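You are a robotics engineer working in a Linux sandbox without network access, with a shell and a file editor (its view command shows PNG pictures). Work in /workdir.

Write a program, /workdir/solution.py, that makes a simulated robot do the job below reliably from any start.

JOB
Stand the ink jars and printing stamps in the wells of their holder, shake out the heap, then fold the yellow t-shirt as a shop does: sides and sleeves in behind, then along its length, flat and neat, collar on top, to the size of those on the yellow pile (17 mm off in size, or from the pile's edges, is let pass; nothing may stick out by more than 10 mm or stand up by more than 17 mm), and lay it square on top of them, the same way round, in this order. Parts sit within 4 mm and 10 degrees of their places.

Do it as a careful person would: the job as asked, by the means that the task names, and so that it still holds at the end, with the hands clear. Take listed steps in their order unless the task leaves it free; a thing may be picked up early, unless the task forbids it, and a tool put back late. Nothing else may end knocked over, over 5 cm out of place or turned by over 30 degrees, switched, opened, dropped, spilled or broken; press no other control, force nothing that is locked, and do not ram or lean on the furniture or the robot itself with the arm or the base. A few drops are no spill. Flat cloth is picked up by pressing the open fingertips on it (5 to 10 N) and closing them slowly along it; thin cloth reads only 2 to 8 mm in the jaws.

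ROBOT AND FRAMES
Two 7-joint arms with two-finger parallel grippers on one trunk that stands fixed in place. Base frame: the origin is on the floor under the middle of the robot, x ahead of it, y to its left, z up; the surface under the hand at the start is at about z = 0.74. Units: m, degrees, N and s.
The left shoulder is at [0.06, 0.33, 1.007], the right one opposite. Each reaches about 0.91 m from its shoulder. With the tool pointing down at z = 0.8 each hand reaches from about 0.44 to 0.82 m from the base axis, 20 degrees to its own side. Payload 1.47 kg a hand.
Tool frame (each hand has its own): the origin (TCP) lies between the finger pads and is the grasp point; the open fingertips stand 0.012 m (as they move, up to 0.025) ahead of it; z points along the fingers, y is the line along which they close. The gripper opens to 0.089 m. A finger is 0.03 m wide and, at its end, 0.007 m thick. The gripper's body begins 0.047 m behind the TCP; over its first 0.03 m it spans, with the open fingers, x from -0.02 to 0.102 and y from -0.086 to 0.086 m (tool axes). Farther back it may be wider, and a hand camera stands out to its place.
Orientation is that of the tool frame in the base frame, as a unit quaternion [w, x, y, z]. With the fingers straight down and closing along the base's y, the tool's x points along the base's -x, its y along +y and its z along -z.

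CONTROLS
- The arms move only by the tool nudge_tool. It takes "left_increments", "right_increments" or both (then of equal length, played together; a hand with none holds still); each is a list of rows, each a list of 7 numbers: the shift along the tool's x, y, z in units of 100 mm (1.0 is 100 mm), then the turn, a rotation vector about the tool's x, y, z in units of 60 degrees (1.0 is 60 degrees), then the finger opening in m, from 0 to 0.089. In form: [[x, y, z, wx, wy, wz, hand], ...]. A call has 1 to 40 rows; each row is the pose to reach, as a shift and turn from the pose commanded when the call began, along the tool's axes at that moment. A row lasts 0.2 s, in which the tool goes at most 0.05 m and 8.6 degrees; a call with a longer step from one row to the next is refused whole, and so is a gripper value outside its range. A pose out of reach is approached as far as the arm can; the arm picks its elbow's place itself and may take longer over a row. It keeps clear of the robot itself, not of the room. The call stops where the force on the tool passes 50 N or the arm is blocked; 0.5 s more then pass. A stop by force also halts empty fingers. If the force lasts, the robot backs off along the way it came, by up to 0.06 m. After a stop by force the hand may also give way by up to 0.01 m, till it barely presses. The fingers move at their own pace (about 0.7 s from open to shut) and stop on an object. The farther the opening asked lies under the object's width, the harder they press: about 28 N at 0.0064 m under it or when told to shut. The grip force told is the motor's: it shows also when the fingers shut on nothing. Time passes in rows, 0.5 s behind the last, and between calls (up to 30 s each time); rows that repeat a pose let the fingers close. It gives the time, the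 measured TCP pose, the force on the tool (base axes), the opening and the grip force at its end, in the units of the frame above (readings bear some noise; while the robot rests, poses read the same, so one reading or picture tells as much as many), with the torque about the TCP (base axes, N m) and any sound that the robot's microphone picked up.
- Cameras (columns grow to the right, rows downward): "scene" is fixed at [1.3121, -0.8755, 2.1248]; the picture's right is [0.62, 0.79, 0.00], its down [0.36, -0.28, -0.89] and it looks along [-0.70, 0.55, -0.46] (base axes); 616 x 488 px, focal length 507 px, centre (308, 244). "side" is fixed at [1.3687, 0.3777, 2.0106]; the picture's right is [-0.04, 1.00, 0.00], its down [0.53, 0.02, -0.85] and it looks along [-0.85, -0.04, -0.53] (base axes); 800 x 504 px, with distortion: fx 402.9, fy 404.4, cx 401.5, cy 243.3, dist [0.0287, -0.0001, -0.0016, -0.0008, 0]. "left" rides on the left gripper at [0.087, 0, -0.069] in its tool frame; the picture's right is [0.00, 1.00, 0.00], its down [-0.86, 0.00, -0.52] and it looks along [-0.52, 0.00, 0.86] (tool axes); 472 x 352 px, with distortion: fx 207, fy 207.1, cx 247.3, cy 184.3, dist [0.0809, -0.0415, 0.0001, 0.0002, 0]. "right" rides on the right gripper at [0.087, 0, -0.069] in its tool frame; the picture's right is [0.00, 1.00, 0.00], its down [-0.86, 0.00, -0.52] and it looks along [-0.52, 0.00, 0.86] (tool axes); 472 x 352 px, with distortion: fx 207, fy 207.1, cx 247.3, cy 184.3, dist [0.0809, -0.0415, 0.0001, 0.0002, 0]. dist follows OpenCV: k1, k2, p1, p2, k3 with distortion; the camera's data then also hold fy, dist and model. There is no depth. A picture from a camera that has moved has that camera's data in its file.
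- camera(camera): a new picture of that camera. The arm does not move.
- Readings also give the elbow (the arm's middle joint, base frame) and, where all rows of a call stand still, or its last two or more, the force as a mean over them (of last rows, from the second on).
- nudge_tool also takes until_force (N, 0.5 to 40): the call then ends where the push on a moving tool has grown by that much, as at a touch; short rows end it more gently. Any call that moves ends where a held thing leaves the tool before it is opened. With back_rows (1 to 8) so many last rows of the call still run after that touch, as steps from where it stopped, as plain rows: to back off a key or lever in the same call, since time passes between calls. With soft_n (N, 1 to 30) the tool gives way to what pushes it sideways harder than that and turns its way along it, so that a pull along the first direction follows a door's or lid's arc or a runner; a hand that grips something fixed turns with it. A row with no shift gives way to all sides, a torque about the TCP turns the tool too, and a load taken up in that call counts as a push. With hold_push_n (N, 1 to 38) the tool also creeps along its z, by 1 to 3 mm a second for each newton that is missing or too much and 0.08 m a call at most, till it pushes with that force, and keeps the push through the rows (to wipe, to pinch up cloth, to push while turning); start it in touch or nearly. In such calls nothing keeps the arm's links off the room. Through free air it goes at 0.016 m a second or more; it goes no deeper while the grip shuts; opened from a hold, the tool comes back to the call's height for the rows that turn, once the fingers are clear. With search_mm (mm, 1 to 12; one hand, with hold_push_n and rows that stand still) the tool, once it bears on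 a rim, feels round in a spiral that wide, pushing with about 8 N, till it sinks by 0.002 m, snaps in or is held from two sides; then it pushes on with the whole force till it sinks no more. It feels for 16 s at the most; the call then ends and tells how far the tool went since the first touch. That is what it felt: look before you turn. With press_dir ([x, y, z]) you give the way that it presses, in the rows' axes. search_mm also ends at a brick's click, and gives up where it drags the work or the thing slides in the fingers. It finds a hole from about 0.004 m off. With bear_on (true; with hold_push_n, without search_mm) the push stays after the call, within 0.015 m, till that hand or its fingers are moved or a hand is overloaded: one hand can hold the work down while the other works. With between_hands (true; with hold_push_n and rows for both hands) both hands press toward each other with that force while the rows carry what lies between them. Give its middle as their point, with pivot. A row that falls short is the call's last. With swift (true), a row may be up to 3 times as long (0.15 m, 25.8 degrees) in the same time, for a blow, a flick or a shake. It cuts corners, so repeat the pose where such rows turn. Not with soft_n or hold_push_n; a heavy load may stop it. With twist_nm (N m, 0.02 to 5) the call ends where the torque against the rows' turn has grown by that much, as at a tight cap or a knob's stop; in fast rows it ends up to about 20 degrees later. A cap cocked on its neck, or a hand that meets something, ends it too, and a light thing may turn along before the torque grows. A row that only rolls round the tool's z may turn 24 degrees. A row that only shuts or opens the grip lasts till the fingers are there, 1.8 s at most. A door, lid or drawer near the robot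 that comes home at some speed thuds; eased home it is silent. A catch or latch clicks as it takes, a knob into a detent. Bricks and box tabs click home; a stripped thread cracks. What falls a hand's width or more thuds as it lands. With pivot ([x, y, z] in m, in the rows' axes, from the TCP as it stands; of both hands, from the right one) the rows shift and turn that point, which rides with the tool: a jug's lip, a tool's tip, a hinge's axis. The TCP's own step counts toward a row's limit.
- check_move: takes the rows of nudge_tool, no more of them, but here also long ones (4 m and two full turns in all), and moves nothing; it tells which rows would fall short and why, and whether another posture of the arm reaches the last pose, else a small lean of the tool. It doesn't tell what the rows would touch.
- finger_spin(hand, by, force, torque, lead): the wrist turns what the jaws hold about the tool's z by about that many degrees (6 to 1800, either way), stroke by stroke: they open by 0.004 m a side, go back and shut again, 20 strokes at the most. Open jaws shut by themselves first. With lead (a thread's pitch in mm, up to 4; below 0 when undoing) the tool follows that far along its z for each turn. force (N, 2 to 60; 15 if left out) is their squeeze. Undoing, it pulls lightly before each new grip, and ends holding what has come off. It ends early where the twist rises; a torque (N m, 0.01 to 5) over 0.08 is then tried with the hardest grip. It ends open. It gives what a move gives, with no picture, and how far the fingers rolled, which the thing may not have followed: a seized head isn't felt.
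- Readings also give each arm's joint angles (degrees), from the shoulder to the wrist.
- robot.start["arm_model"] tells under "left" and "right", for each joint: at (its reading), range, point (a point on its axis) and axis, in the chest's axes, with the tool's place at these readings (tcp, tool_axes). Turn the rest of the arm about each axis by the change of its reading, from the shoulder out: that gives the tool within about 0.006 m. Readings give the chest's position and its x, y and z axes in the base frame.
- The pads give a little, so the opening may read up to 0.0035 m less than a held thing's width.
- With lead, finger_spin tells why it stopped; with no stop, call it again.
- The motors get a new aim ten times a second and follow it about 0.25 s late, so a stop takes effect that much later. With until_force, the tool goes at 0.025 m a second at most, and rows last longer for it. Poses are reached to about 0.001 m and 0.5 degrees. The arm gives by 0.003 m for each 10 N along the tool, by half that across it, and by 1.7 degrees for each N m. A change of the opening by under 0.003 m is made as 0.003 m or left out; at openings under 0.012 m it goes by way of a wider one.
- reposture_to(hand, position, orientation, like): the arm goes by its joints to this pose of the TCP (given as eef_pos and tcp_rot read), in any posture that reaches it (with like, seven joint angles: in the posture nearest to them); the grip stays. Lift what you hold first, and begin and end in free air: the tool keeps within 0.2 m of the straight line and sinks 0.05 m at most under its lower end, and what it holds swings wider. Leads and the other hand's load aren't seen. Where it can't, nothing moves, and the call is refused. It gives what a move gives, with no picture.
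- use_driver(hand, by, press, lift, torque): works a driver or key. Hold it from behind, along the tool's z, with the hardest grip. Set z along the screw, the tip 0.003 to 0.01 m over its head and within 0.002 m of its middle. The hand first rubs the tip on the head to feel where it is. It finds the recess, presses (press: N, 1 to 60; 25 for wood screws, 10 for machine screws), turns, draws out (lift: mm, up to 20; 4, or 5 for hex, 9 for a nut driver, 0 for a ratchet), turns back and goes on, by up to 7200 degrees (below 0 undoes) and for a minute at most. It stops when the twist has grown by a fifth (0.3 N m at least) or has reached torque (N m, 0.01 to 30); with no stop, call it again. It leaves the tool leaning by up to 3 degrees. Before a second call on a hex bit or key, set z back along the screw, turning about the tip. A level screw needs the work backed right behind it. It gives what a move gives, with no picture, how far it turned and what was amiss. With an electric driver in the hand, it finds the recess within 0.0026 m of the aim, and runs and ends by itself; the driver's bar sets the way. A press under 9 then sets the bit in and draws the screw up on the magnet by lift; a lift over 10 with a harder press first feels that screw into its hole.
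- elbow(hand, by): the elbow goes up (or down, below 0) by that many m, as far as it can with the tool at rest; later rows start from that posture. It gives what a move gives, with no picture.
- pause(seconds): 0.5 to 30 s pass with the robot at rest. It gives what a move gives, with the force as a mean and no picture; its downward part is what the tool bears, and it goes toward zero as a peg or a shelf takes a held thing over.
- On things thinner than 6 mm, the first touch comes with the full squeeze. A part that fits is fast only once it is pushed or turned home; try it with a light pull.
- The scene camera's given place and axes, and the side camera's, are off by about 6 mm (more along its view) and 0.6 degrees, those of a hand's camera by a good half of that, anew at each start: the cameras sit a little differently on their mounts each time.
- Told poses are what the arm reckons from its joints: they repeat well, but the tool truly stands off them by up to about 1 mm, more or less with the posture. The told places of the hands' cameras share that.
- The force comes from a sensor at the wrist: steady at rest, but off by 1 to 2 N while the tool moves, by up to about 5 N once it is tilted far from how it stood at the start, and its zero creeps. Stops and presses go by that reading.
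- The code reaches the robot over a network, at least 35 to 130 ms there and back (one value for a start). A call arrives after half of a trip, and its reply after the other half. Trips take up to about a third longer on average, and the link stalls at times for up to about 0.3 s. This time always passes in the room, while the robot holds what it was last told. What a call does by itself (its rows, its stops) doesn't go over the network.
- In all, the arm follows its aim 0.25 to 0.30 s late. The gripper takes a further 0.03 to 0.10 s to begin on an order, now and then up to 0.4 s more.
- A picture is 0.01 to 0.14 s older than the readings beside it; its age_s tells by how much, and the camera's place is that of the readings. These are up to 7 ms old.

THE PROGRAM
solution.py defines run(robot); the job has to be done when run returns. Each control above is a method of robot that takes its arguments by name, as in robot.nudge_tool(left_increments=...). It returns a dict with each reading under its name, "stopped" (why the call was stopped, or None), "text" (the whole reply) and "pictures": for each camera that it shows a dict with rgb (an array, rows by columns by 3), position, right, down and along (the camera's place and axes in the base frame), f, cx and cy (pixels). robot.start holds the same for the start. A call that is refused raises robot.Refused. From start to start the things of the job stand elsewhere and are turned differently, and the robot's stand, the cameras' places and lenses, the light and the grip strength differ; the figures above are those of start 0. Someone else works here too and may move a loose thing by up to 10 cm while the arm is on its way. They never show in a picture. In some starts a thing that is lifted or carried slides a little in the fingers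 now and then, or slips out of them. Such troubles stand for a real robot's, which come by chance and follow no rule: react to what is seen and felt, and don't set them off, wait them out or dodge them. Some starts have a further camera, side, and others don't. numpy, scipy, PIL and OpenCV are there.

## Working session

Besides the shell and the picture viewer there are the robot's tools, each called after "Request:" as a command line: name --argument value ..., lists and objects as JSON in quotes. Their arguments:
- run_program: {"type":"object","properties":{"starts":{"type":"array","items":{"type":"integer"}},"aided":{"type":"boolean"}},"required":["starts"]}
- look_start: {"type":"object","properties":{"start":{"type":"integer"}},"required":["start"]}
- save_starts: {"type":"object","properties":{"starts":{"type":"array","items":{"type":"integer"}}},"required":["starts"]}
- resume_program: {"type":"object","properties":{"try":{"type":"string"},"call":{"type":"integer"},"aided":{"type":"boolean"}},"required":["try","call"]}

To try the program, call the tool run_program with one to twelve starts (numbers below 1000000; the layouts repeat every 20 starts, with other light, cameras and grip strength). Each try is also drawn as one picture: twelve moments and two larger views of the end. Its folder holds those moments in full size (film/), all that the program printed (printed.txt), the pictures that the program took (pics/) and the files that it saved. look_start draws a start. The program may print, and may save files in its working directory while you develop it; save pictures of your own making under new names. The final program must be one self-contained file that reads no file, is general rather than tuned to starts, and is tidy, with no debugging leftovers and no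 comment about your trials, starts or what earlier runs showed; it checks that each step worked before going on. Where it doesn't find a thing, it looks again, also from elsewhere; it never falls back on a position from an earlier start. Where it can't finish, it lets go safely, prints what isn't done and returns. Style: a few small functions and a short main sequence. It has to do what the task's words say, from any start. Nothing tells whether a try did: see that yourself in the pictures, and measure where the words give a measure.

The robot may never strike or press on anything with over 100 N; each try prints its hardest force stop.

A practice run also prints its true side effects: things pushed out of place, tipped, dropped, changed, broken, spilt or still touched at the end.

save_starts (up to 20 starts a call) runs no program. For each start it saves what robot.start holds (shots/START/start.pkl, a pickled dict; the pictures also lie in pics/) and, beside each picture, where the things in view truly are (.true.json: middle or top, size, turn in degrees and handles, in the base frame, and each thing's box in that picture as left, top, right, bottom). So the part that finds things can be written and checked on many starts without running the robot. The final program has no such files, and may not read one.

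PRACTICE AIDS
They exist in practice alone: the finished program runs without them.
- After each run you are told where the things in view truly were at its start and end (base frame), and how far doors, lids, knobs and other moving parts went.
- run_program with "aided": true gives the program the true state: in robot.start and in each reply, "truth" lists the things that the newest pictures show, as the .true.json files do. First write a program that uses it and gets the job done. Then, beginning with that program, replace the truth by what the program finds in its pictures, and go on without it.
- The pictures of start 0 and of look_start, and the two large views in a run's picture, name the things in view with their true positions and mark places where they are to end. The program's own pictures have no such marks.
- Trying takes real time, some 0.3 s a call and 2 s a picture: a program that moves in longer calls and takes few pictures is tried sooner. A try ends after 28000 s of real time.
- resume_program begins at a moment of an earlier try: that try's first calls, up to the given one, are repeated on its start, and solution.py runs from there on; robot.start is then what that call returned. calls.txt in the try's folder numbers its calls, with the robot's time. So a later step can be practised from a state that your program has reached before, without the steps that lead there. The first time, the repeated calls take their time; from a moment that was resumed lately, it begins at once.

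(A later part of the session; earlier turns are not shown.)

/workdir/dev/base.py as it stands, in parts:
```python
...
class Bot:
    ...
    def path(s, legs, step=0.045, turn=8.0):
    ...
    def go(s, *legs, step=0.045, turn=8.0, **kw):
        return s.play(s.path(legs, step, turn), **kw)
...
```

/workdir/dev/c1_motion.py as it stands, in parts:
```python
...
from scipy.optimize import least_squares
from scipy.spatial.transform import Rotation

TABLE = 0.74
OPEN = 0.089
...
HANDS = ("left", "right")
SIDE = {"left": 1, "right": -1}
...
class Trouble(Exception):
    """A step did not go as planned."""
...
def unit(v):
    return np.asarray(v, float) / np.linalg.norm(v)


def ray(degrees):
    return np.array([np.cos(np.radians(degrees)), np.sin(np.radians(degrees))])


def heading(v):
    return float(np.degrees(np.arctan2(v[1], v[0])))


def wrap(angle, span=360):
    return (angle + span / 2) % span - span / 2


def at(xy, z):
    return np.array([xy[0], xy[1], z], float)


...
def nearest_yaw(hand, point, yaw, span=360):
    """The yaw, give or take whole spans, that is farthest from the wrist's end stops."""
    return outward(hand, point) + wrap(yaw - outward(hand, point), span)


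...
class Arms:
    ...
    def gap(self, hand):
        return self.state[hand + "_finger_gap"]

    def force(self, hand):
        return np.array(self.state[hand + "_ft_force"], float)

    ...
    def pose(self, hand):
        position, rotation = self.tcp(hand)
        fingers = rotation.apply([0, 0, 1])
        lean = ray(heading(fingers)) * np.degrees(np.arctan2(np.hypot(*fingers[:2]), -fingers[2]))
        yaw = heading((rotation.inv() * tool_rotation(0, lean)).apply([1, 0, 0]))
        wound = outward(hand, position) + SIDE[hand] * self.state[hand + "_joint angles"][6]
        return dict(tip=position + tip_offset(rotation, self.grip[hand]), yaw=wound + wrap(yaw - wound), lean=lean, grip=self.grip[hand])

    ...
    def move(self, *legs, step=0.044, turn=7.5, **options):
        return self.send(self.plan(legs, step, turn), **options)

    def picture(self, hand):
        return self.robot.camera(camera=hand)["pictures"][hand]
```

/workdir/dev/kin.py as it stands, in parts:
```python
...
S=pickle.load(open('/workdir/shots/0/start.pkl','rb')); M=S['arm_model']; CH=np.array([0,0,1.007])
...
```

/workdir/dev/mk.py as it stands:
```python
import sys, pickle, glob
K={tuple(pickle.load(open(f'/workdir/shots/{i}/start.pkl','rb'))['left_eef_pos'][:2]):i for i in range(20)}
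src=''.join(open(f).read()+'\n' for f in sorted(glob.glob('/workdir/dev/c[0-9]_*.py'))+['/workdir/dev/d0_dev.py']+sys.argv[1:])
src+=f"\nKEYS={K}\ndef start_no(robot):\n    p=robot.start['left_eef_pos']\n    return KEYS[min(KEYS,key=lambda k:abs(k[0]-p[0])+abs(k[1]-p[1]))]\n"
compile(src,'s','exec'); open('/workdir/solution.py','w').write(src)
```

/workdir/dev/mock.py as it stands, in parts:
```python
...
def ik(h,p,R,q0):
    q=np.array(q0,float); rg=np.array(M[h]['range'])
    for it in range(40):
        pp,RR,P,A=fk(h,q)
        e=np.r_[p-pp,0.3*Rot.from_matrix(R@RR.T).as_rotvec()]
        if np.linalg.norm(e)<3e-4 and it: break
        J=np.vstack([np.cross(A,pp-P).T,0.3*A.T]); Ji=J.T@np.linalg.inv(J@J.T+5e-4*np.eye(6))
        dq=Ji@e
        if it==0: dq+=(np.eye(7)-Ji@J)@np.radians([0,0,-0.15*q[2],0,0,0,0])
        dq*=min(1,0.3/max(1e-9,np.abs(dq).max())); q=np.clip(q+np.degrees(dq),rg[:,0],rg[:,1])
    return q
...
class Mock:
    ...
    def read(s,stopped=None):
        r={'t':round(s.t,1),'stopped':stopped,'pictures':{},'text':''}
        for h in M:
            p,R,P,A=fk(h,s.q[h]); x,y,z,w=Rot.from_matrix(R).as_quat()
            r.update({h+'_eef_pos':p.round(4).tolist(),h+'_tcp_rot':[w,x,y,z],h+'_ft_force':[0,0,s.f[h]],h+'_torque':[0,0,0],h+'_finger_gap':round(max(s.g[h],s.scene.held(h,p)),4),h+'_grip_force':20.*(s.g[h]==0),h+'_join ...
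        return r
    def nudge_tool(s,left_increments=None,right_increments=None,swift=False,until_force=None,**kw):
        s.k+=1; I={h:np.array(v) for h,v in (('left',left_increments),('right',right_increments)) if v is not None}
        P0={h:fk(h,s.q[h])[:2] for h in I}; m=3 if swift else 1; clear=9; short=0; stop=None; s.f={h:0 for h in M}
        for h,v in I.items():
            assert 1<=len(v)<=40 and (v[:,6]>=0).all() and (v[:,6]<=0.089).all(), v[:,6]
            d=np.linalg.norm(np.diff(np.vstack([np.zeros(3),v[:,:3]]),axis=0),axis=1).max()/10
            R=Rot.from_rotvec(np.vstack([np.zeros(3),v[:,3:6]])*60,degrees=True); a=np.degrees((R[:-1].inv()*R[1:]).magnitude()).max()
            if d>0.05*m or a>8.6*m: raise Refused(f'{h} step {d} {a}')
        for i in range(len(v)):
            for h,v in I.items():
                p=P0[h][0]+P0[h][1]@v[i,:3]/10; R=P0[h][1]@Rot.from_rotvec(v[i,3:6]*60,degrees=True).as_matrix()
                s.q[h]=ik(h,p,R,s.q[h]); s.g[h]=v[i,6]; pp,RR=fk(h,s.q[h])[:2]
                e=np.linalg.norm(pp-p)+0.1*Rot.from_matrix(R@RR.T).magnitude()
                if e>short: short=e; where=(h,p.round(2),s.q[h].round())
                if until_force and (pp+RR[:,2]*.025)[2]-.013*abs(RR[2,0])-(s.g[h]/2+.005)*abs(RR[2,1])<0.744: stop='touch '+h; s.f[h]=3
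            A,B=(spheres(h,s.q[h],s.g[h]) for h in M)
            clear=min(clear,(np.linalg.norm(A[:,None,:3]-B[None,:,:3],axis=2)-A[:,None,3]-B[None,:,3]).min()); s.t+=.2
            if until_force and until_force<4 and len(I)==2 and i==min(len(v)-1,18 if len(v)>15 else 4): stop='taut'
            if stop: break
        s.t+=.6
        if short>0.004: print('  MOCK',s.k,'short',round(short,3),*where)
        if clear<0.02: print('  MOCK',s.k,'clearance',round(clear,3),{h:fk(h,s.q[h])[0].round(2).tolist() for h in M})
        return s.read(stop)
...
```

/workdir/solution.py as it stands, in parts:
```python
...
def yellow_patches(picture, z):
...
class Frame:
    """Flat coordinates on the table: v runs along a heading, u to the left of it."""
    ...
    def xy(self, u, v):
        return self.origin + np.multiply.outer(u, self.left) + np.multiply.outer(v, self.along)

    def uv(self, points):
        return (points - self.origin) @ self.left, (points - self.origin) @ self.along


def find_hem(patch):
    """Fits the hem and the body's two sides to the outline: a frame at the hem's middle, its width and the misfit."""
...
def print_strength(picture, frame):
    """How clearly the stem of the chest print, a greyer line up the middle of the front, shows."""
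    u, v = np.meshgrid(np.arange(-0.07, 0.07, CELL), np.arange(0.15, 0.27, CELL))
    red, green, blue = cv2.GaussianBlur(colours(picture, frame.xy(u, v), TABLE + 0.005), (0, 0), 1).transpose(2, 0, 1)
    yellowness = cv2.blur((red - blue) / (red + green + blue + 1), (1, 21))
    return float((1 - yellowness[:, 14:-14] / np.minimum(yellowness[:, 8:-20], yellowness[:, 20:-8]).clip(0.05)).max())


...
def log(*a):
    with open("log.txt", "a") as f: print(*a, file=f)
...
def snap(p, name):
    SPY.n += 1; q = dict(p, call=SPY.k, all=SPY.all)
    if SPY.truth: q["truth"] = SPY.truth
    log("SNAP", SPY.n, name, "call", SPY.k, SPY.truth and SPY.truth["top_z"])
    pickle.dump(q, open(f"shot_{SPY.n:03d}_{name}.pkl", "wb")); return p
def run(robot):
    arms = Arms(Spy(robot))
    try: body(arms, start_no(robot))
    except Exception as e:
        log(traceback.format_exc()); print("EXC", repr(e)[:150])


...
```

```bash
cd /workdir; cp dev/c3_cloth.py dev/old_c3_007.py; cat > dev/c3_cloth.py <<'E'

# ---------------------------------------------------------------- handling cloth

PARKED = {"left": dict(tip=[0.38, 0.26, 1.02], yaw=0, lean=(0, 0)), "right": dict(tip=[0.42, -0.5, 1.02], yaw=0, lean=(0, 0))}
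LEFTWARD = np.array([-0.5, 1])
LENGTH, WIDTH = 0.425, 0.189
BENCH = Frame((0.43, -0.185), -8)


def rise(arms, height=0.88):
    return {hand: dict(tip=at(arms.pose(hand)["tip"], max(arms.pose(hand)["tip"][2], height))) for hand in HANDS}


def look(arms, xy=(0.42, -0.21), height=1.23):
    arms.move(rise(arms), dict(left=PARKED["left"], right=dict(tip=at(xy, height), yaw=0, lean=(25, 0), grip=OPEN)))
    return arms.picture("right")


def nearest_patch(picture, xy, z=TABLE + 0.005):
    return min(yellow_patches(picture, z), key=lambda patch: np.linalg.norm(patch.centre - xy))


def share_out(places):
    """Gives each of two places to the hand on its side."""
    return dict(zip(HANDS, sorted(places, key=lambda place: -place[0] @ LEFTWARD)))


def pinch(arms, grips, span, thickness=0.002, meet=0.0, poses=None):
    """grips: hand -> (place of one fingertip, direction to the other). They meet that share of the span from the first."""
    tools = {hand: {"yaw": nearest_yaw(hand, place, heading(out) + 90, 180), "lean": (0, 0), **(poses or {}).get(hand, {})} for hand, (place, out) in grips.items()}

    def over(z):
        return {hand: dict(tip=at(place + out * span / 2, TABLE + z), grip=span, **tools[hand]) for hand, (place, out) in grips.items()}

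    arms.move(over(0.11), over(3 * thickness + 0.03))
    rest = {hand: arms.force(hand)[2] for hand in grips}
    arms.move({**over(thickness + 0.001), "step": 0.012})
    for _ in range(8):
        missing = {hand: 7 - arms.force(hand)[2] + rest[hand] for hand in grips}
        if max(map(abs, missing.values())) < 2:
            break
        arms.move({hand: dict(tip=arms.pose(hand)["tip"] - [0, 0, 0.00035 * missing[hand]]) for hand in grips})
    tips = {hand: arms.pose(hand)["tip"] for hand in grips}

    def closed(gap):
        return {hand: dict(tip=tips[hand] + at(out * (span - gap) * (meet - 0.5), 0), grip=gap) for hand, (place, out) in grips.items()}

    arms.move({**closed(0.013), "rows": int((span - 0.013) / 0.006)}, {hand: {**pose, "grip": 0} for hand, pose in closed(0.005).items()}, {hand: {} for hand in grips})
    if min(arms.gap(hand) for hand in grips) < 0.001:
        raise Trouble("a pinch took no cloth")


def let_go(arms, ways, sweep):
    """Opens, and brushes the pinched edge flat. ways: hand -> the direction in which the edge is to fall."""
    tips = {hand: arms.pose(hand)["tip"] for hand in ways}

    def leg(shift, lift):
        return {hand: dict(tip=tips[hand] + at(way * shift, lift), grip=0.03) for hand, way in ways.items()}

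    arms.move({**leg(0.011, 0), "rows": 2}, {**leg(0.011 + sweep, 0.001), "step": 0.015}, leg(0.012 + sweep, 0.05))


def apart(arms):
    return float(np.linalg.norm(arms.pose("left")["tip"] - arms.pose("right")["tip"]))


def pair(frame, v, z, width):
    across = frame.left * np.sign(frame.left @ LEFTWARD)
    splay = np.clip((0.26 - width) * 150, 0, 18) * across
    return {hand: dict(tip=at(frame.xy(0, v) + SIDE[hand] * across * width / 2, TABLE + z), lean=-SIDE[hand] * splay) for hand in HANDS}


def hang_and_lay(arms, frame, hang, widest=None, shakes=2, drag=0.0):
    """Both hands hold an edge: lifts it, shakes the cloth and draws it out flat, ending at the frame's origin."""
    width = apart(arms)
    high = pair(frame, hang / 2, hang + 0.05, width if widest is None else min(width, widest - 0.06))
    for hand in HANDS:
        high[hand]["yaw"] = arms.pose(hand)["yaw"] + wrap(frame.course + 90 - arms.pose(hand)["yaw"], 180)
    arms.move(rise(arms, 0.82), high)
    if widest:
        arms.move(pair(frame, hang / 2, hang + 0.05, widest), step=0.006, until_force=P.get("taut", 2.5))
        width = apart(arms) - 0.003
        log("taut", round(width, 3))
    if shakes:
        arms.move(*(pair(frame, hang / 2, hang + z, width) for z in (0.12, 0.015) * shakes), step=0.12, swift=True)
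    arms.move(pair(frame, hang - 0.01 + drag, hang + 0.02, width), {"rows": 3}, pair(frame, hang - 0.025 + drag, hang - 0.025, width),
              pair(frame, 0.045, 0.035, width), pair(frame, 0, 0.009, width - 0.002), step=0.036)


def sleeve_frame(near):
    return Frame((0.245, -0.2), 0) if near else Frame((0.73, -0.22), 180)


def spread_by_tips(arms, patch):
    """Takes the two ends of the heap that lie farthest apart, and lays it out by them."""
    hull = cv2.convexHull(patch.rim.astype(np.float32))[:, 0].astype(float)
    distances = np.linalg.norm(hull[:, None] - hull[None], axis=2)
    ends = hull[list(np.unravel_index(distances.argmax(), distances.shape))]
    outs = [unit(end - patch.points[np.linalg.norm(patch.points - end, axis=1) < 0.04].mean(0)) for end in ends]
    pinch(arms, share_out([(end - out * 0.042, out) for end, out in zip(ends, outs)]), 0.036, 0.004, 0.5)
    hang_and_lay(arms, sleeve_frame(True), 0.33, 0.56)
    let_go(arms, {hand: -sleeve_frame(True).along for hand in HANDS}, 0.01)


def spread_by_sleeves(arms, patch, frame, near):
    """Takes the shirt again by the upper edges of the sleeves' ends."""
    u, v = frame.uv(patch.points)
    places = []
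    for side in (1, -1):
        end = (side * u).max() - 0.024
        places.append((frame.xy(side * end, v[abs(side * u - end) < 0.01].max() - 0.038), frame.along))
    pinch(arms, share_out(places), 0.03, 0.003, 0.5)
    hang_and_lay(arms, sleeve_frame(near), 0.33, 0.56)
    let_go(arms, {hand: -sleeve_frame(near).along for hand in HANDS}, 0.005)


def take_hem(arms, frame, width):
    pinch(arms, share_out([(frame.xy(side * (width / 2 - 0.024), 0.036), -frame.along) for side in (1, -1)]), 0.028)


def unroll(arms, patch, frame, width, height):
    """Draws the shirt away by its hem until the yoke, which lies folded under it, has rolled out."""
    u, v = frame.uv(patch.points)
    fold = np.median([v[abs(u - column) < 0.003].max() for column in np.arange(-0.08, 0.08, 0.01)])
    log("fold", round(fold, 3))
    take_hem(arms, frame, width)
    width, collar, reach = apart(arms), 2 * fold - LENGTH, LENGTH - 0.036 + P.get("extra", 0.01)
    height = min(height, fold - 0.05)
    arms.move(pair(frame, fold - np.sqrt((fold - 0.036) ** 2 - (height / 2) ** 2), height / 2, width), pair(frame, fold - np.sqrt((fold - 0.036) ** 2 - height ** 2), height, width),
              pair(frame, collar - np.sqrt(reach ** 2 - height ** 2), height, width), pair(frame, collar - np.sqrt(reach ** 2 - height ** 2 / 4), height / 2, width),
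              pair(frame, collar - reach, 0.009, width), step=0.025)
    let_go(arms, {hand: -frame.along for hand in HANDS}, 0.02)


def fold_first_side(arms, patch, frame):
    """The shirt lies face up. Lifts it by the fold line of one side and lays it face down, with that side on top."""
    side = np.sign(frame.left[1])
    u, v = frame.uv(patch.points)
    line = WIDTH / 2 - 0.002
    shoulder = v[abs(side * u - line) < 0.008].max() - 0.024
    log("shoulder", round(shoulder, 3))
    pinch(arms, share_out([(frame.xy(side * (line - 0.017), place), side * frame.left) for place in (0.02, shoulder)]), 0.034, 0.002, 0.3)
    laid = Frame(BENCH.xy(-WIDTH / 2 + 0.012, 0), BENCH.course + 90)
    hang_and_lay(arms, laid, 0.33, apart(arms) + 0.012 if P.get("ff_taut") else None, P.get("ff_shakes", 1))
    let_go(arms, {hand: -laid.along for hand in HANDS}, 0.0)
    course = BENCH.course + (0 if side > 0 else 180)
    return Frame(BENCH.origin - ray(course) * 0.205, course), side


def along_edge(patch, frame, side):
    """Sets the frame by the straight, folded edge on that side and by the hem."""
    for _ in range(2):
        u, v = frame.uv(patch.points)
        rows = np.arange(v.min() + 0.03, v.max() - 0.06, 0.01)
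        slope, offset = theilslopes([(side * u[abs(v - row) < 0.002]).max() for row in rows], rows, method="joint")[:2]
        frame = Frame(frame.xy(side * (offset - 0.001 - WIDTH / 2), 0), frame.course + side * np.degrees(np.arctan(slope)))
    u, v = frame.uv(patch.points)
    return Frame(frame.xy(0, np.median([v[abs(u - column) < 0.002].min() for column in np.arange(-0.06, 0.06, 0.01)]) + 0.001), frame.course)


def fold_over(arms, moves, way, land):
    """moves: hand -> how far it is to go. The edge goes up over the fold line and is drawn down flat."""
    tips = {hand: arms.pose(hand)["tip"] for hand in moves}
    arms.move(*({hand: dict(tip=tips[hand] + at(way * travel * share, land * share + travel * lift)) for hand, travel in moves.items()}
                for share, lift in ((0.08, 0.2), (0.3, 0.42), (0.5, 0.47), (0.75, 0.28), (0.93, 0.08), (1, 0))), step=0.028)
    let_go(arms, {hand: way for hand in moves}, 0.02)


def fold_second_side(arms, patch, frame, side):
    u, v = frame.uv(patch.points)
    u = u * side
    cuff = np.where(v > 0.2, u * 0.9 - v * 0.44, -1)
    end = (cuff > cuff.max() - 0.015) & (u > u.max() - 0.06)
    sleeve = (v[end].min() + v[end].max()) / 2 + 0.01 if end.any() else v[u.argmax()]
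    spots = [(u[abs(v - place) < 0.008].max() - inset, place) for place, inset in ((0.022, 0.034), (sleeve, 0.04))]
    log("second", np.round(spots, 3).tolist())
    grips = share_out([(frame.xy(side * a, b), side * frame.left) for a, b in spots])
    pinch(arms, grips, 0.027)
    fold_over(arms, {hand: 2 * (side * frame.uv(place)[0] - WIDTH / 2) + P.get("over", 0.01) for hand, (place, out) in grips.items()}, -side * frame.left, 0.008)


def extent(patch, frame):
    """The patch's sides and ends in the frame: least and greatest u, least and greatest v."""
    u, v = frame.uv(patch.points)
    rows = np.arange(v.min() + 0.03, v.max() - 0.04, 0.01)
    low, high = (np.median([pick(u[abs(v - row) < 0.003]) for row in rows]) for pick in (np.min, np.max))
    columns = np.arange(low + 0.02, high - 0.02, 0.005)
    return low + 0.002, high - 0.002, np.percentile([v[abs(u - c) < 0.003].min() for c in columns], 20) + 0.002, np.percentile([v[abs(u - c) < 0.003].max() for c in columns], 90) - 0.002


def fold_length(arms, patch, frame):
    u0, u1, v0, v1 = extent(patch, frame)
    log("strip", np.round([u0, u1, v0, v1], 3))
    grips = share_out([(frame.xy(u, v0 + 0.036), -frame.along) for u in (u0 + 0.024, u1 - 0.024)])
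    across = unit(grips["left"][0] - grips["right"][0])
    pinch(arms, grips, 0.03, 0.003, poses={hand: dict(yaw=nearest_yaw(hand, grips[hand][0], heading(SIDE[hand] * across)), lean=-SIDE[hand] * 10 * across) for hand in HANDS})
    fold_over(arms, {hand: 2 * (v1 - 0.229 - v0 - 0.036) - 0.012 for hand in HANDS}, frame.along, 0.016)
E
sed -i 's/^from scipy.spatial.transform import Rotation/from scipy.spatial.transform import Rotation\nfrom scipy.stats import theilslopes/' dev/c1_motion.py
cat > dev/e4.py <<'E'

# second sleeve hold, unroll height (0: full hang), flip-fold taut, transfer style
VARS = {2: (0, .05, 0, 0), 4: (0, .15, 1, 1), 7: (0, .28, 0, 2), 8: (1, .15, 0, 1), 9: (1, .28, 1, 0), 10: (0, 0, 0, 3),
        0: (1, .05, 0, 2), 1: (1, .15, 1, 3), 3: (1, .28, 0, 0), 5: (0, 0, 0, 1), 6: (0, -1, 1, 2), 11: (1, .2, 0, 3)}

def transfer(arms, patch, frame, pile, scoop, lean_end, bite=0.045):
    u0, u1, v0, v1 = extent(patch, frame); log("packet", np.round([u1 - u0, v1 - v0], 3))
    place, out = frame.xy(u0 + bite, (v0 + v1) / 2 + 0.005), -frame.left
    span = bite + 0.012 if scoop else bite - 0.007
    yaw = nearest_yaw("right", place, frame.course)
    pinch(arms, {"right": (place, out)}, span, 0.007, poses={"right": dict(yaw=yaw, lean=frame.left * (9 if scoop else 0))})
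    snap(arms.picture("right"), "raw")
    r = u1 - u0 - bite
    goal = Frame(pile["centre"][:2], pile["yaw"] + 90); top = 0.782
    R = lambda xy, z, **k: {"right": dict(tip=at(xy, z), **k)}
    arms.move(R(place + frame.left * r * 0.25, TABLE + r * 0.6, lean=(0, 0)), R(place + frame.left * r * 0.8, TABLE + r + 0.01), R(place + frame.left * r * 0.8, top + r + 0.05), step=0.03)
    edge = goal.xy(-(u1 - u0) / 2 + 0.005, 0.005)
    arms.move(R(edge, top + r + 0.05, yaw=goal.course), {"rows": 3})
    arms.move({"left": dict(tip=[0.42, -0.2, 0.92], yaw=90, lean=(8, -45))}); snap(arms.picture("left"), "raw")
    arms.move(*(R(edge + goal.left * r * s, top + 0.012 + r * z, lean=-goal.left * lean_end * k) for s, z, k in ((0.02, 0.95, 0), (0.35, 0.78, 0.2), (0.72, 0.42, 0.6), (1, 0, 1))), step=0.02)
    let_go(arms, {"right": goal.left}, 0.035)

def body(arms, n):
    again, height, P["ff_taut"], style = VARS[n]
    snap(look(arms, (0.5, -0.62), 1.1), "pile0"); pile = arms.robot.pile
    stage = "heap"
    pic = snap(look(arms, (0.33, -0.14), 1.06), stage)
    spread_by_tips(arms, nearest_patch(pic, (0.32, -0.14)))
    def see(name, *where):
        pic = snap(look(arms, *where), name); patch = nearest_patch(pic, (0.45, -0.2))
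        frame, width, misfit = find_hem(patch); face = print_strength(pic, frame)
        log(name, "misfit %.4f course %.0f width %.3f print %.3f" % (misfit, frame.course, width, face))
        return patch, frame, width
    stage = "A"
    patch, frame, width = see("A")
    near = n not in (0, 1, 3, 5, 6, 11, 13, 16, 17)
    if again:
        spread_by_sleeves(arms, patch, frame, near)
        stage = "A2"
        patch, frame, width = see("A2", (0.42 if near else 0.5, -0.21))
    if height > 0: unroll(arms, patch, frame, width, height)
    else:
        take_hem(arms, frame, width)
        goal = Frame((0.68, -0.21), 174) if near else Frame((0.27, -0.15), -10)
        hang_and_lay(arms, goal, 0.39, None, int(height < 0), 0.0 if near or height == 0 else 0.05)
        let_go(arms, {h: -goal.along for h in HANDS}, 0.02)
    stage = "B"
    patch, frame, width = see("B", (0.46 if near else 0.42, -0.21))
    frame, side = fold_first_side(arms, patch, frame)
    stage = "F"
    patch = nearest_patch(snap(look(arms, (0.4, -0.17), 1.17), "F"), (0.45, -0.2))
    frame = along_edge(patch, frame, -side); log("F", frame.origin, frame.course)
    fold_second_side(arms, patch, frame, side)
    stage = "S"
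    patch = nearest_patch(snap(look(arms, (0.4, -0.19), 1.14), "S"), (0.45, -0.2), TABLE + 0.008)
    frame = along_edge(patch, frame, -side)
    fold_length(arms, patch, frame)
    stage = "L"
    patch = nearest_patch(snap(look(arms, frame.xy(0, 0.3), 1.06), "L"), (0.45, -0.2), TABLE + 0.012)
    transfer(arms, patch, frame, pile, style % 2, (0, 45)[style // 2])
    pc = np.array(pile["centre"][:2])
    snap(look(arms, pc - [0.03, 0], 1.08), "pile1")
    arms.move({"right": dict(tip=at(pc + [-0.02, 0.2], 0.80), yaw=-90, lean=(0, -50))}); snap(arms.picture("right"), "raw")
E
cat > dev/m3.py <<'E'
import sys,os; sys.path[:0]=['/workdir/dev','/workdir']
from mock import *
import solution as S
os.makedirs('/tmp/m',exist_ok=True); os.chdir('/tmp/m')
def place(P,o,head):
    a=base.ray(head); s=base.ray(head+90); return np.array([[*(np.array(o)+u*s+v*a),0.745] for u,v in P])
half=[(.155,0),(.155,.26),(.20,.245),(.245,.337),(.16,.385),(.05,.42)]
full=half+[(-u,v) for u,v in half[::-1]]
box=lambda a,b:[(.094,a),(.094,b),(-.094,b),(-.094,a)]
Ash=[(.155,0),(.155,.245),(.25,.26),(.25,.3),(-.25,.3),(-.25,.26),(-.155,.245),(-.155,0)]
class Sc:
    def held(s,h,p): return .004
    def show(s):
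        f=sys._getframe()
        while f.f_code.co_name!='body': f=f.f_back
        v=f.f_locals; st=v.get('stage','heap'); near=v.get('near',True)
        pile={'name':'folded','centre':[(.46,.65)[n%2],(-.63,-.74)[n//2%2],.771],'yaw':(-56,-118)[n//4%2]}
        if st=='heap': P,o,hd=[(0,0),(.09,.11),(0,.24),(-.1,.1)],(.385,-.255),121
        elif st=='A' or st=='A2' and near: P,o,hd=Ash,(.51,-.2),180
        elif st=='A2': P,o,hd=Ash,(.46,-.22),0
        elif st=='B': P,o,hd=(full,(.76,-.2),180) if near else (full,(.215,-.22),0)
        else:
            o,hd=v['frame'].origin,v['frame'].course; sd=v['side']
            P={'F':[(np.clip(u*sd,-.094,1)*sd,w) for u,w in full],'S':[(np.clip(u,-.094,.094),w) for u,w in full],'L':box(.19,.42)}[st]
        return [(place(P,o,hd),(150,115,25))],[pile]
for n in map(int,sys.argv[1:]):
    print('start',n); open('log.txt','w'); m=Mock(n,Sc()); S.run(m); print(m.t)
E
python - <<'E'
import re
s=open('/workdir/dev/mock.py').read()
s=s.replace("                if until_force and (pp+RR","                s.f[h]=7*((pp+RR[:,2]*.025)[2]-.013*abs(RR[2,0])-(s.g[h]/2+.005)*abs(RR[2,1])<0.749)\n                if until_force and (pp+RR")
s=s.replace("i==min(len(v)-1,18 if len(v)>15 else 4)","i==max(0,len(v)-5)")
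open('/workdir/dev/mock.py','w').write(s)
E
python dev/mk.py dev/e4.py; time python dev/m3.py 2 9 10 0 3 5 6 2>&1 | cut -c1-220
```

```text
start 2
  MOCK 8 clearance 0.012 {'left': [0.41, -0.1, 1.15], 'right': [0.41, -0.3, 1.15]}
  MOCK 22 clearance -0.008 {'left': [0.37, -0.11, 0.8], 'right': [0.74, -0.11, 0.8]}
  MOCK 23 short 0.019 right [ 0.74 -0.11  0.77] [-150. -116.   22.   58.  159.  112.    9.]
  MOCK 23 clearance -0.01 {'left': [0.37, -0.11, 0.77], 'right': [0.75, -0.11, 0.79]}
EXC Trouble('an arm fell short of its goal')
57.400000000000226
start 9
  MOCK 8 clearance 0.012 {'left': [0.41, -0.1, 1.15], 'right': [0.41, -0.3, 1.15]}
163.79999999999913
start 10
  MOCK 8 clearance 0.012 {'left': [0.41, -0.1, 1.15], 'right': [0.41, -0.3, 1.15]}
  MOCK 23 clearance -0.018 {'left': [0.37, -0.11, 0.8], 'right': [0.74, -0.11, 0.8]}
  MOCK 24 short 0.013 right [ 0.74 -0.11  0.77] [-149. -116.   24.   58.  157.  112.    8.]
  MOCK 24 clearance -0.013 {'left': [0.37, -0.11, 0.77], 'right': [0.74, -0.11, 0.78]}
  MOCK 25 clearance -0.013 {'left': [0.37, -0.11, 0.77], 'right': [0.74, -0.11, 0.78]}
  MOCK 26 clearance -0.013 {'left': [0.37, -0.11, 0.77], 'right': [0.75, -0.11, 0.78]}
  MOCK 27 clearance -0.013 {'left': [0.37, -0.11, 0.77], 'right': [0.75, -0.11, 0.78]}
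  MOCK 28 clearance -0.013 {'left': [0.37, -0.11, 0.77], 'right': [0.75, -0.1, 0.78]}
  MOCK 29 clearance -0.012 {'left': [0.37, -0.11, 0.77], 'right': [0.75, -0.1, 0.78]}
  MOCK 30 short 0.004 right [ 0.75 -0.1   0.78] [-150. -116.   23.   58.  158.  110.    9.]
  MOCK 30 clearance -0.012 {'left': [0.37, -0.11, 0.77], 'right': [0.75, -0.1, 0.79]}
  MOCK 31 short 0.004 right [ 0.75 -0.1   0.78] [-150. -116.   23.   58.  158.  110.    9.]
  MOCK 31 clearance -0.012 {'left': [0.37, -0.11, 0.77], 'right': [0.75, -0.1, 0.79]}
  MOCK 32 short 0.004 right [ 0.75 -0.1   0.78] [-150. -116.   23.   58.  159.  110.    9.]
  MOCK 32 clearance -0.012 {'left': [0.37, -0.11, 0.77], 'right': [0.75, -0.1, 0.79]}
  MOCK 33 short 0.006 right [ 0.75 -0.11  0.79] [-150. -116.   24.   59.  158.  110.    8.]
  MOCK 33 clearance -0.017 {'left': [0.37, -0.11, 0.77], 'right': [0.75, -0.11, 0.79]}
  MOCK 34 clearance -0.018 {'left': [0.25, -0.08, 1.14], 'right': [0.63, -0.13, 1.15]}
  MOCK 36 short 0.062 right [ 0.63 -0.16  0.9 ] [-148. -116.   16.   91.  154.  147.    9.]
  MOCK 36 clearance -0.078 {'left': [0.23, -0.24, 0.77], 'right': [0.61, -0.29, 0.77]}
  MOCK 37 clearance -0.053 {'left': [0.23, -0.25, 0.82], 'right': [0.61, -0.3, 0.82]}
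  MOCK 38 clearance -0.061 {'left': [0.38, 0.26, 1.04], 'right': [0.39, -0.17, 1.19]}
  MOCK 42 clearance 0.019 {'left': [0.36, 0.02, 0.77], 'right': [0.63, -0.09, 0.77]}
  MOCK 43 clearance -0.075 {'left': [0.33, -0.18, 0.78], 'right': [0.62, -0.15, 0.78]}
  MOCK 44 clearance -0.044 {'left': [0.32, -0.22, 0.83], 'right': [0.61, -0.18, 0.83]}
  MOCK 45 clearance -0.075 {'left': [0.38, 0.26, 1.04], 'right': [0.39, -0.19, 1.16]}
  MOCK 54 short 0.005 right [ 0.34 -0.1   0.89] [ -56.  -95.   68.  133.   70.  107. -175.]
147.99999999999983
start 0
  MOCK 8 clearance 0.012 {'left': [0.41, -0.1, 1.15], 'right': [0.41, -0.3, 1.15]}
154.19999999999965
start 3
  MOCK 8 clearance 0.012 {'left': [0.41, -0.1, 1.15], 'right': [0.41, -0.3, 1.15]}
159.39999999999938
start 5
  MOCK 8 clearance 0.012 {'left': [0.41, -0.1, 1.15], 'right': [0.41, -0.3, 1.15]}
  MOCK 23 clearance -0.084 {'left': [0.23, -0.13, 0.8], 'right': [0.6, -0.13, 0.8]}
  MOCK 24 clearance -0.082 {'left': [0.23, -0.13, 0.77], 'right': [0.6, -0.13, 0.77]}
  MOCK 25 clearance -0.076 {'left': [0.23, -0.13, 0.77], 'right': [0.6, -0.13, 0.77]}
  MOCK 26 clearance -0.07 {'left': [0.26, -0.08, 1.14], 'right': [0.62, -0.13, 1.15]}
  MOCK 27 clearance -0.0 {'left': [0.26, -0.08, 1.11], 'right': [0.62, -0.13, 1.11]}
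  MOCK 28 short 0.019 right [ 0.62 -0.15  0.9 ] [-138. -116.   29.   91.  137.  142.   -0.]
  MOCK 28 clearance -0.07 {'left': [0.24, -0.24, 0.77], 'right': [0.6, -0.29, 0.77]}
  MOCK 29 clearance -0.046 {'left': [0.23, -0.25, 0.82], 'right': [0.6, -0.3, 0.82]}
  MOCK 30 clearance -0.061 {'left': [0.38, 0.26, 1.04], 'right': [0.39, -0.17, 1.19]}
  MOCK 32 clearance -0.073 {'left': [0.27, -0.02, 0.8], 'right': [0.56, 0.01, 0.8]}
  MOCK 33 clearance -0.074 {'left': [0.27, -0.02, 0.77], 'right': [0.56, 0.01, 0.77]}
  MOCK 34 clearance -0.075 {'left': [0.26, -0.03, 0.77], 'right': [0.56, -0.0, 0.77]}
  MOCK 35 clearance -0.092 {'left': [0.25, -0.1, 0.78], 'right': [0.53, -0.21, 0.78]}
  MOCK 36 clearance -0.09 {'left': [0.25, -0.14, 0.83], 'right': [0.52, -0.24, 0.83]}
  MOCK 37 clearance -0.068 {'left': [0.38, 0.26, 1.04], 'right': [0.39, -0.19, 1.16]}
  MOCK 39 short 0.016 right [ 0.31 -0.21  1.01] [-119. -116.   12.  141.   62.  161.  -14.]
  MOCK 42 clearance 0.02 {'left': [0.56, -0.13, 0.79], 'right': [0.55, -0.27, 0.79]}
  MOCK 44 short 0.004 right [ 0.52 -0.2   1.08] [-144. -116.    7.  122.  129.  155.  -20.]
  MOCK 46 short 0.021 right [ 0.52 -0.21  1.04] [-137. -116.   16.  124.  121.  152.  -25.]
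  MOCK 51 short 0.081 right [ 0.61 -0.71  1.  ] [-175.  -69.   83.   56.   78.  103.  -32.]
EXC Trouble('an arm fell short of its goal')
120.8000000000008
start 6
  MOCK 8 clearance 0.012 {'left': [0.41, -0.1, 1.15], 'right': [0.41, -0.3, 1.15]}
  MOCK 24 clearance -0.084 {'left': [0.23, -0.13, 0.8], 'right': [0.6, -0.13, 0.8]}
  MOCK 25 clearance -0.082 {'left': [0.23, -0.13, 0.77], 'right': [0.6, -0.13, 0.77]}
  MOCK 26 clearance -0.075 {'left': [0.23, -0.13, 0.77], 'right': [0.6, -0.13, 0.77]}
  MOCK 27 clearance -0.071 {'left': [0.28, -0.08, 1.14], 'right': [0.6, -0.13, 1.15]}
  MOCK 28 clearance -0.009 {'left': [0.28, -0.08, 1.14], 'right': [0.61, -0.13, 1.15]}
  MOCK 29 clearance -0.012 {'left': [0.28, -0.08, 1.11], 'right': [0.61, -0.13, 1.11]}
  MOCK 30 short 0.013 right [ 0.61 -0.13  0.92] [-140. -116.   22.   91.  143.  147.    6.]
  MOCK 30 clearance -0.06 {'left': [0.26, -0.24, 0.77], 'right': [0.58, -0.29, 0.77]}
  MOCK 31 clearance -0.02 {'left': [0.25, -0.26, 0.82], 'right': [0.58, -0.3, 0.82]}
  MOCK 32 clearance -0.063 {'left': [0.38, 0.26, 1.04], 'right': [0.39, -0.17, 1.19]}
  MOCK 34 clearance -0.073 {'left': [0.27, -0.02, 0.8], 'right': [0.56, 0.01, 0.8]}
  MOCK 35 clearance -0.074 {'left': [0.27, -0.02, 0.77], 'right': [0.56, 0.01, 0.77]}
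  MOCK 36 clearance -0.074 {'left': [0.26, -0.03, 0.77], 'right': [0.56, -0.0, 0.77]}
  MOCK 37 clearance -0.091 {'left': [0.25, -0.1, 0.78], 'right': [0.53, -0.21, 0.78]}
  MOCK 38 clearance -0.09 {'left': [0.25, -0.13, 0.83], 'right': [0.52, -0.24, 0.83]}
  MOCK 39 clearance -0.068 {'left': [0.38, 0.26, 1.04], 'right': [0.39, -0.19, 1.16]}
  MOCK 41 short 0.016 right [ 0.31 -0.21  1.01] [-119. -116.   12.  141.   62.  161.  -14.]
  MOCK 44 clearance 0.02 {'left': [0.56, -0.13, 0.79], 'right': [0.55, -0.27, 0.79]}
  MOCK 46 short 0.004 right [ 0.52 -0.2   1.08] [-144. -116.    7.  122.  129.  155.  -20.]
  MOCK 48 short 0.025 right [ 0.52 -0.21  1.04] [-137. -116.   15.  123.  120.  152.  -25.]
  MOCK 53 short 0.138 right [ 0.42 -0.82  1.  ] [-175.  -58.   90.   75.   59.   97.  -56.]
EXC Trouble('an arm fell short of its goal')
123.6000000000008
real	0m18.146s
user	0m17.808s
sys	0m0.486s
```

```bash
cd /workdir; grep -o 'R\[[^]]*\] g[^ ]* F[^ ]* q\[[^]]*\]' runs/007_start12/log.txt | awk '{print $1,$4}' | uniq | head -50; cat dev/kin.py | head -30; grep -o 'R\[[^]]*\] g[^ ]* F[^ ]* q\[[^]]*\]' /tmp/m/log.txt | awk '{print $1,$4}' | uniq | head -20
```

```text
R[0.495,-0.62,1.116] q[-3,-8,-34,107,12,60,-42]
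R[0.324,-0.139,1.074] q[5,-55,29,144,13,64,24]
R[0.382,-0.241,0.794] q[4,-5,12,156,2,29,-16]
R[0.382,-0.24,0.77] q[3,0,12,157,1,23,-16]
R[0.373,-0.225,0.77] q[5,-1,14,158,1,23,-12]
R[0.421,-0.3,1.135] q[13,-22,-12,111,6,90,-87]
R[0.421,-0.448,1.135] q[8,-18,-21,106,-5,91,-103]
R[0.42,-0.446,1.106] q[8,-20,-20,113,-7,86,-101]
R[0.281,-0.443,0.772] q[-6,-18,-28,173,-20,24,-104]
R[0.247,-0.444,0.824] q[-11,-39,-26,173,-21,48,-106]
R[0.416,-0.21,1.246] q[-26,-39,28,107,17,82,2]
R[0.538,-0.326,0.778] q[-18,20,18,126,-11,35,-83]
R[0.539,-0.327,0.77] q[-17,22,18,126,-12,34,-83]
R[0.526,-0.328,0.77] q[-18,20,18,129,-11,32,-83]
R[0.431,-0.311,1.234] q[-20,-12,18,84,4,108,-64]
R[0.422,-0.328,1.234] q[-21,-14,16,86,4,108,-67]
R[0.424,-0.325,1.206] q[-18,-17,14,93,4,103,-66]
R[0.258,-0.236,0.774] q[-1,-23,34,173,24,35,-53]
R[0.226,-0.22,0.824] q[6,-42,33,172,26,56,-50]
R[0.416,-0.21,1.247] q[-28,-39,28,107,18,83,1]
R[0.641,-0.033,0.778] q[-1,58,44,75,-41,63,77]
R[0.641,-0.033,0.767] q[-1,59,43,75,-42,62,77]
R[0.641,-0.033,0.767] q[-1,59,43,75,-41,62,77]
R[0.634,-0.048,0.767] q[-4,56,43,81,-41,59,78]
R[0.53,-0.23,0.776] q[-38,31,50,124,-37,41,68]
R[0.512,-0.265,0.826] q[-52,20,62,130,-27,43,57]
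R[0.425,-0.189,1.187] q[-35,-46,36,117,27,76,-3]
R[0.445,-0.399,0.777] q[-62,12,50,144,-18,30,32]
R[0.447,-0.4,0.767] q[-60,14,47,144,-22,28,35]
R[0.454,-0.385,0.767] q[-57,15,46,143,-23,28,38]
R[0.547,-0.22,0.778] q[-30,31,44,120,-33,42,65]
R[0.566,-0.186,0.829] q[-28,30,48,113,-29,50,65]
R[0.426,-0.191,1.187] q[-27,-42,32,118,21,74,1]
R[0.267,-0.15,0.786] q[10,-21,39,171,44,24,-53]
R[0.269,-0.149,0.77] q[10,-14,39,171,46,18,-55]
R[0.269,-0.15,0.77] q[11,-14,38,171,47,17,-57]
R[0.284,-0.16,0.77] q[10,-13,35,170,48,16,-62]
R[0.536,-0.303,0.793] q[-12,15,12,133,20,27,-79]
R[0.575,-0.325,0.843] q[-13,15,10,123,16,38,-77]
R[0.545,-0.179,1.096] q[-11,-14,29,117,-1,51,19]
R[0.565,-0.318,0.799] q[-16,29,16,106,-1,58,29]
R[0.565,-0.319,0.772] q[-15,32,15,107,-2,54,29]
R[0.566,-0.32,0.77] q[-15,32,15,107,-2,54,29]
R[0.576,-0.302,0.772] q[-13,34,15,104,-2,55,31]
R[0.646,-0.173,0.78] q[1,49,16,77,-3,66,43]
R[0.671,-0.129,0.829] q[6,54,15,60,-2,77,47]
R[0.545,-0.18,1.097] q[-2,-13,20,117,-4,51,20]
R[0.542,-0.227,0.792] q[-3,20,15,123,-9,38,48]
R[0.543,-0.227,0.776] q[-2,22,14,123,-10,35,48]
R[0.553,-0.208,0.778] q[0,25,14,120,-10,37,51]
import pickle, numpy as np
from scipy.spatial.transform import Rotation as Rot
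S=pickle.load(open('/workdir/shots/0/start.pkl','rb')); M=S['arm_model']; CH=np.array([0,0,1.007])
def rod(a,t):
    K=np.array([[0,-a[2],a[1]],[a[2],0,-a[0]],[-a[1],a[0],0]]); return np.eye(3)+np.sin(t)*K+(1-np.cos(t))*K@K
def fk(h,q):
    m=M[h]; R=np.eye(3); t=np.zeros(3); P=[];A=[]
    for i in range(7):
        a=np.array(m['axis'][i]); a=a/np.linalg.norm(a); p=np.array(m['point'][i])
        P.append(R@p+t+CH); A.append(R@a)
        Ri=rod(a,np.radians(q[i]-m['at'][i])); t=t+R@(p-Ri@p); R=R@Ri
    return R@np.array(m['tcp'])+t+CH, R@np.array(m['tool_axes']).T, np.array(P), np.array(A)
def ik(h,p,R,q0,n=60):
    q=np.array(q0,float); rg=np.array(M[h]['range']); R=R.as_matrix() if hasattr(R,'as_matrix') else R
    for _ in range(n):
        pp,RR,P,A=fk(h,q)
        e=np.r_[p-pp,0.3*Rot.from_matrix(R@RR.T).as_rotvec()]
        if np.linalg.norm(e)<3e-4: break
        J=np.vstack([np.cross(A,pp-P).T,0.3*A.T])
        dq=J.T@np.linalg.solve(J@J.T+1e-3*np.eye(6),e)
        dq*=min(1,0.3/np.abs(dq).max())
        q=np.clip(q+np.degrees(dq),rg[:,0],rg[:,1])
    return q,np.linalg.norm(e)
def down(yaw=0.0, pitch=0.0, roll=0.0):
    return (Rot.from_euler("ZYX", [yaw, -pitch, roll], degrees=True) * Rot.from_quat([0, 1, 0, 0]))
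def lean(R,az,t):
    return Rot.from_rotvec(np.radians(t)*np.array([np.sin(np.radians(az)),-np.cos(np.radians(az)),0]))*R
if __name__=='__main__':
    for h in M:
        p,R,P,A=fk(h,np.zeros(7)); print(h,p.round(3),R.round(2),P.round(3),A.round(2),sep='\n')
R[0.495,-0.62,1.116] q[-21,-7,-17,108,15,60,-44]
R[0.325,-0.14,1.076] q[-6,-60,34,143,23,68,15]
R[0.374,-0.233,0.806] q[10,-9,7,157,2,32,-14]
R[0.374,-0.233,0.769] q[12,-1,5,158,0,23,-13]
R[0.374,-0.233,0.77] q[14,-1,4,158,0,23,-13]
R[0.41,-0.3,1.147] q[20,-24,-16,110,4,92,-85]
R[0.41,-0.457,1.145] q[-8,-18,-10,106,-2,93,-108]
R[0.41,-0.455,1.11] q[-10,-20,-8,114,-3,87,-107]
R[0.247,-0.455,0.775] q[-26,-20,-10,174,-7,31,-119]
R[0.225,-0.455,0.826] q[-31,-38,-7,174,-6,50,-123]
R[0.415,-0.21,1.246] q[-48,-47,34,106,32,89,-10]
R[0.491,-0.333,0.801] q[-107,-33,106,134,46,47,56]
R[0.491,-0.333,0.768] q[-109,-44,108,132,60,50,48]
R[0.479,-0.333,0.768] q[-103,-54,102,134,69,59,43]
R[0.439,-0.315,1.205] q[-96,-44,52,88,37,117,66]
R[0.439,-0.315,1.17] q[-97,-51,50,96,42,115,61]
R[0.252,-0.279,0.776] q[-54,-115,87,165,84,121,57]
R[0.221,-0.273,0.829] q[-55,-112,72,164,65,124,54]
R[0.415,-0.21,1.246] q[-68,-58,34,104,47,101,-23]
R[0.602,-0.127,0.8] q[-104,-90,84,95,89,96,-20]
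```

```bash
cd /workdir; python - <<'E'
s=open('/workdir/dev/mock.py').read()
s=s.replace("if np.linalg.norm(e)<3e-4 and it: break","if np.linalg.norm(e)<3e-4 and it>2: break")
s=s.replace("if it==0: dq+=(np.eye(7)-Ji@J)@np.radians([0,0,-0.15*q[2],0,0,0,0])","if it<3:\n            nv=np.linalg.svd(J)[2][-1]; dq+=nv*(nv@np.radians([-0.15*q[0],0,-0.25*q[2],0,-0.1*q[4],0,0]))")
open('/workdir/dev/mock.py','w').write(s)
E
time python dev/m3.py 2 9 10 0 3 5 6 7 4 2>&1 | cut -c1-220
```

```text
start 2
  MOCK 8 clearance 0.012 {'left': [0.41, -0.1, 1.15], 'right': [0.41, -0.3, 1.15]}
136.0000000000005
start 9
  MOCK 8 clearance 0.012 {'left': [0.41, -0.1, 1.15], 'right': [0.41, -0.3, 1.15]}
163.99999999999912
start 10
  MOCK 8 clearance 0.012 {'left': [0.41, -0.1, 1.15], 'right': [0.41, -0.3, 1.15]}
  MOCK 56 short 0.092 right [ 0.42 -0.74  1.1 ] [ 107.  -65.  -62.   37.  100.  -95. -175.]
EXC Trouble('an arm fell short of its goal')
138.4000000000004
start 0
  MOCK 8 clearance 0.012 {'left': [0.41, -0.1, 1.15], 'right': [0.41, -0.3, 1.15]}
154.19999999999965
start 3
  MOCK 8 clearance 0.012 {'left': [0.41, -0.1, 1.15], 'right': [0.41, -0.3, 1.15]}
159.39999999999938
start 5
  MOCK 8 clearance 0.012 {'left': [0.41, -0.1, 1.15], 'right': [0.41, -0.3, 1.15]}
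136.40000000000046
start 6
  MOCK 8 clearance 0.012 {'left': [0.41, -0.1, 1.15], 'right': [0.41, -0.3, 1.15]}
139.20000000000033
start 7
  MOCK 8 clearance 0.012 {'left': [0.41, -0.1, 1.15], 'right': [0.41, -0.3, 1.15]}
142.40000000000023
start 4
  MOCK 8 clearance 0.012 {'left': [0.41, -0.1, 1.15], 'right': [0.41, -0.3, 1.15]}
141.0000000000003
real	0m25.251s
user	0m25.083s
sys	0m0.466s
```

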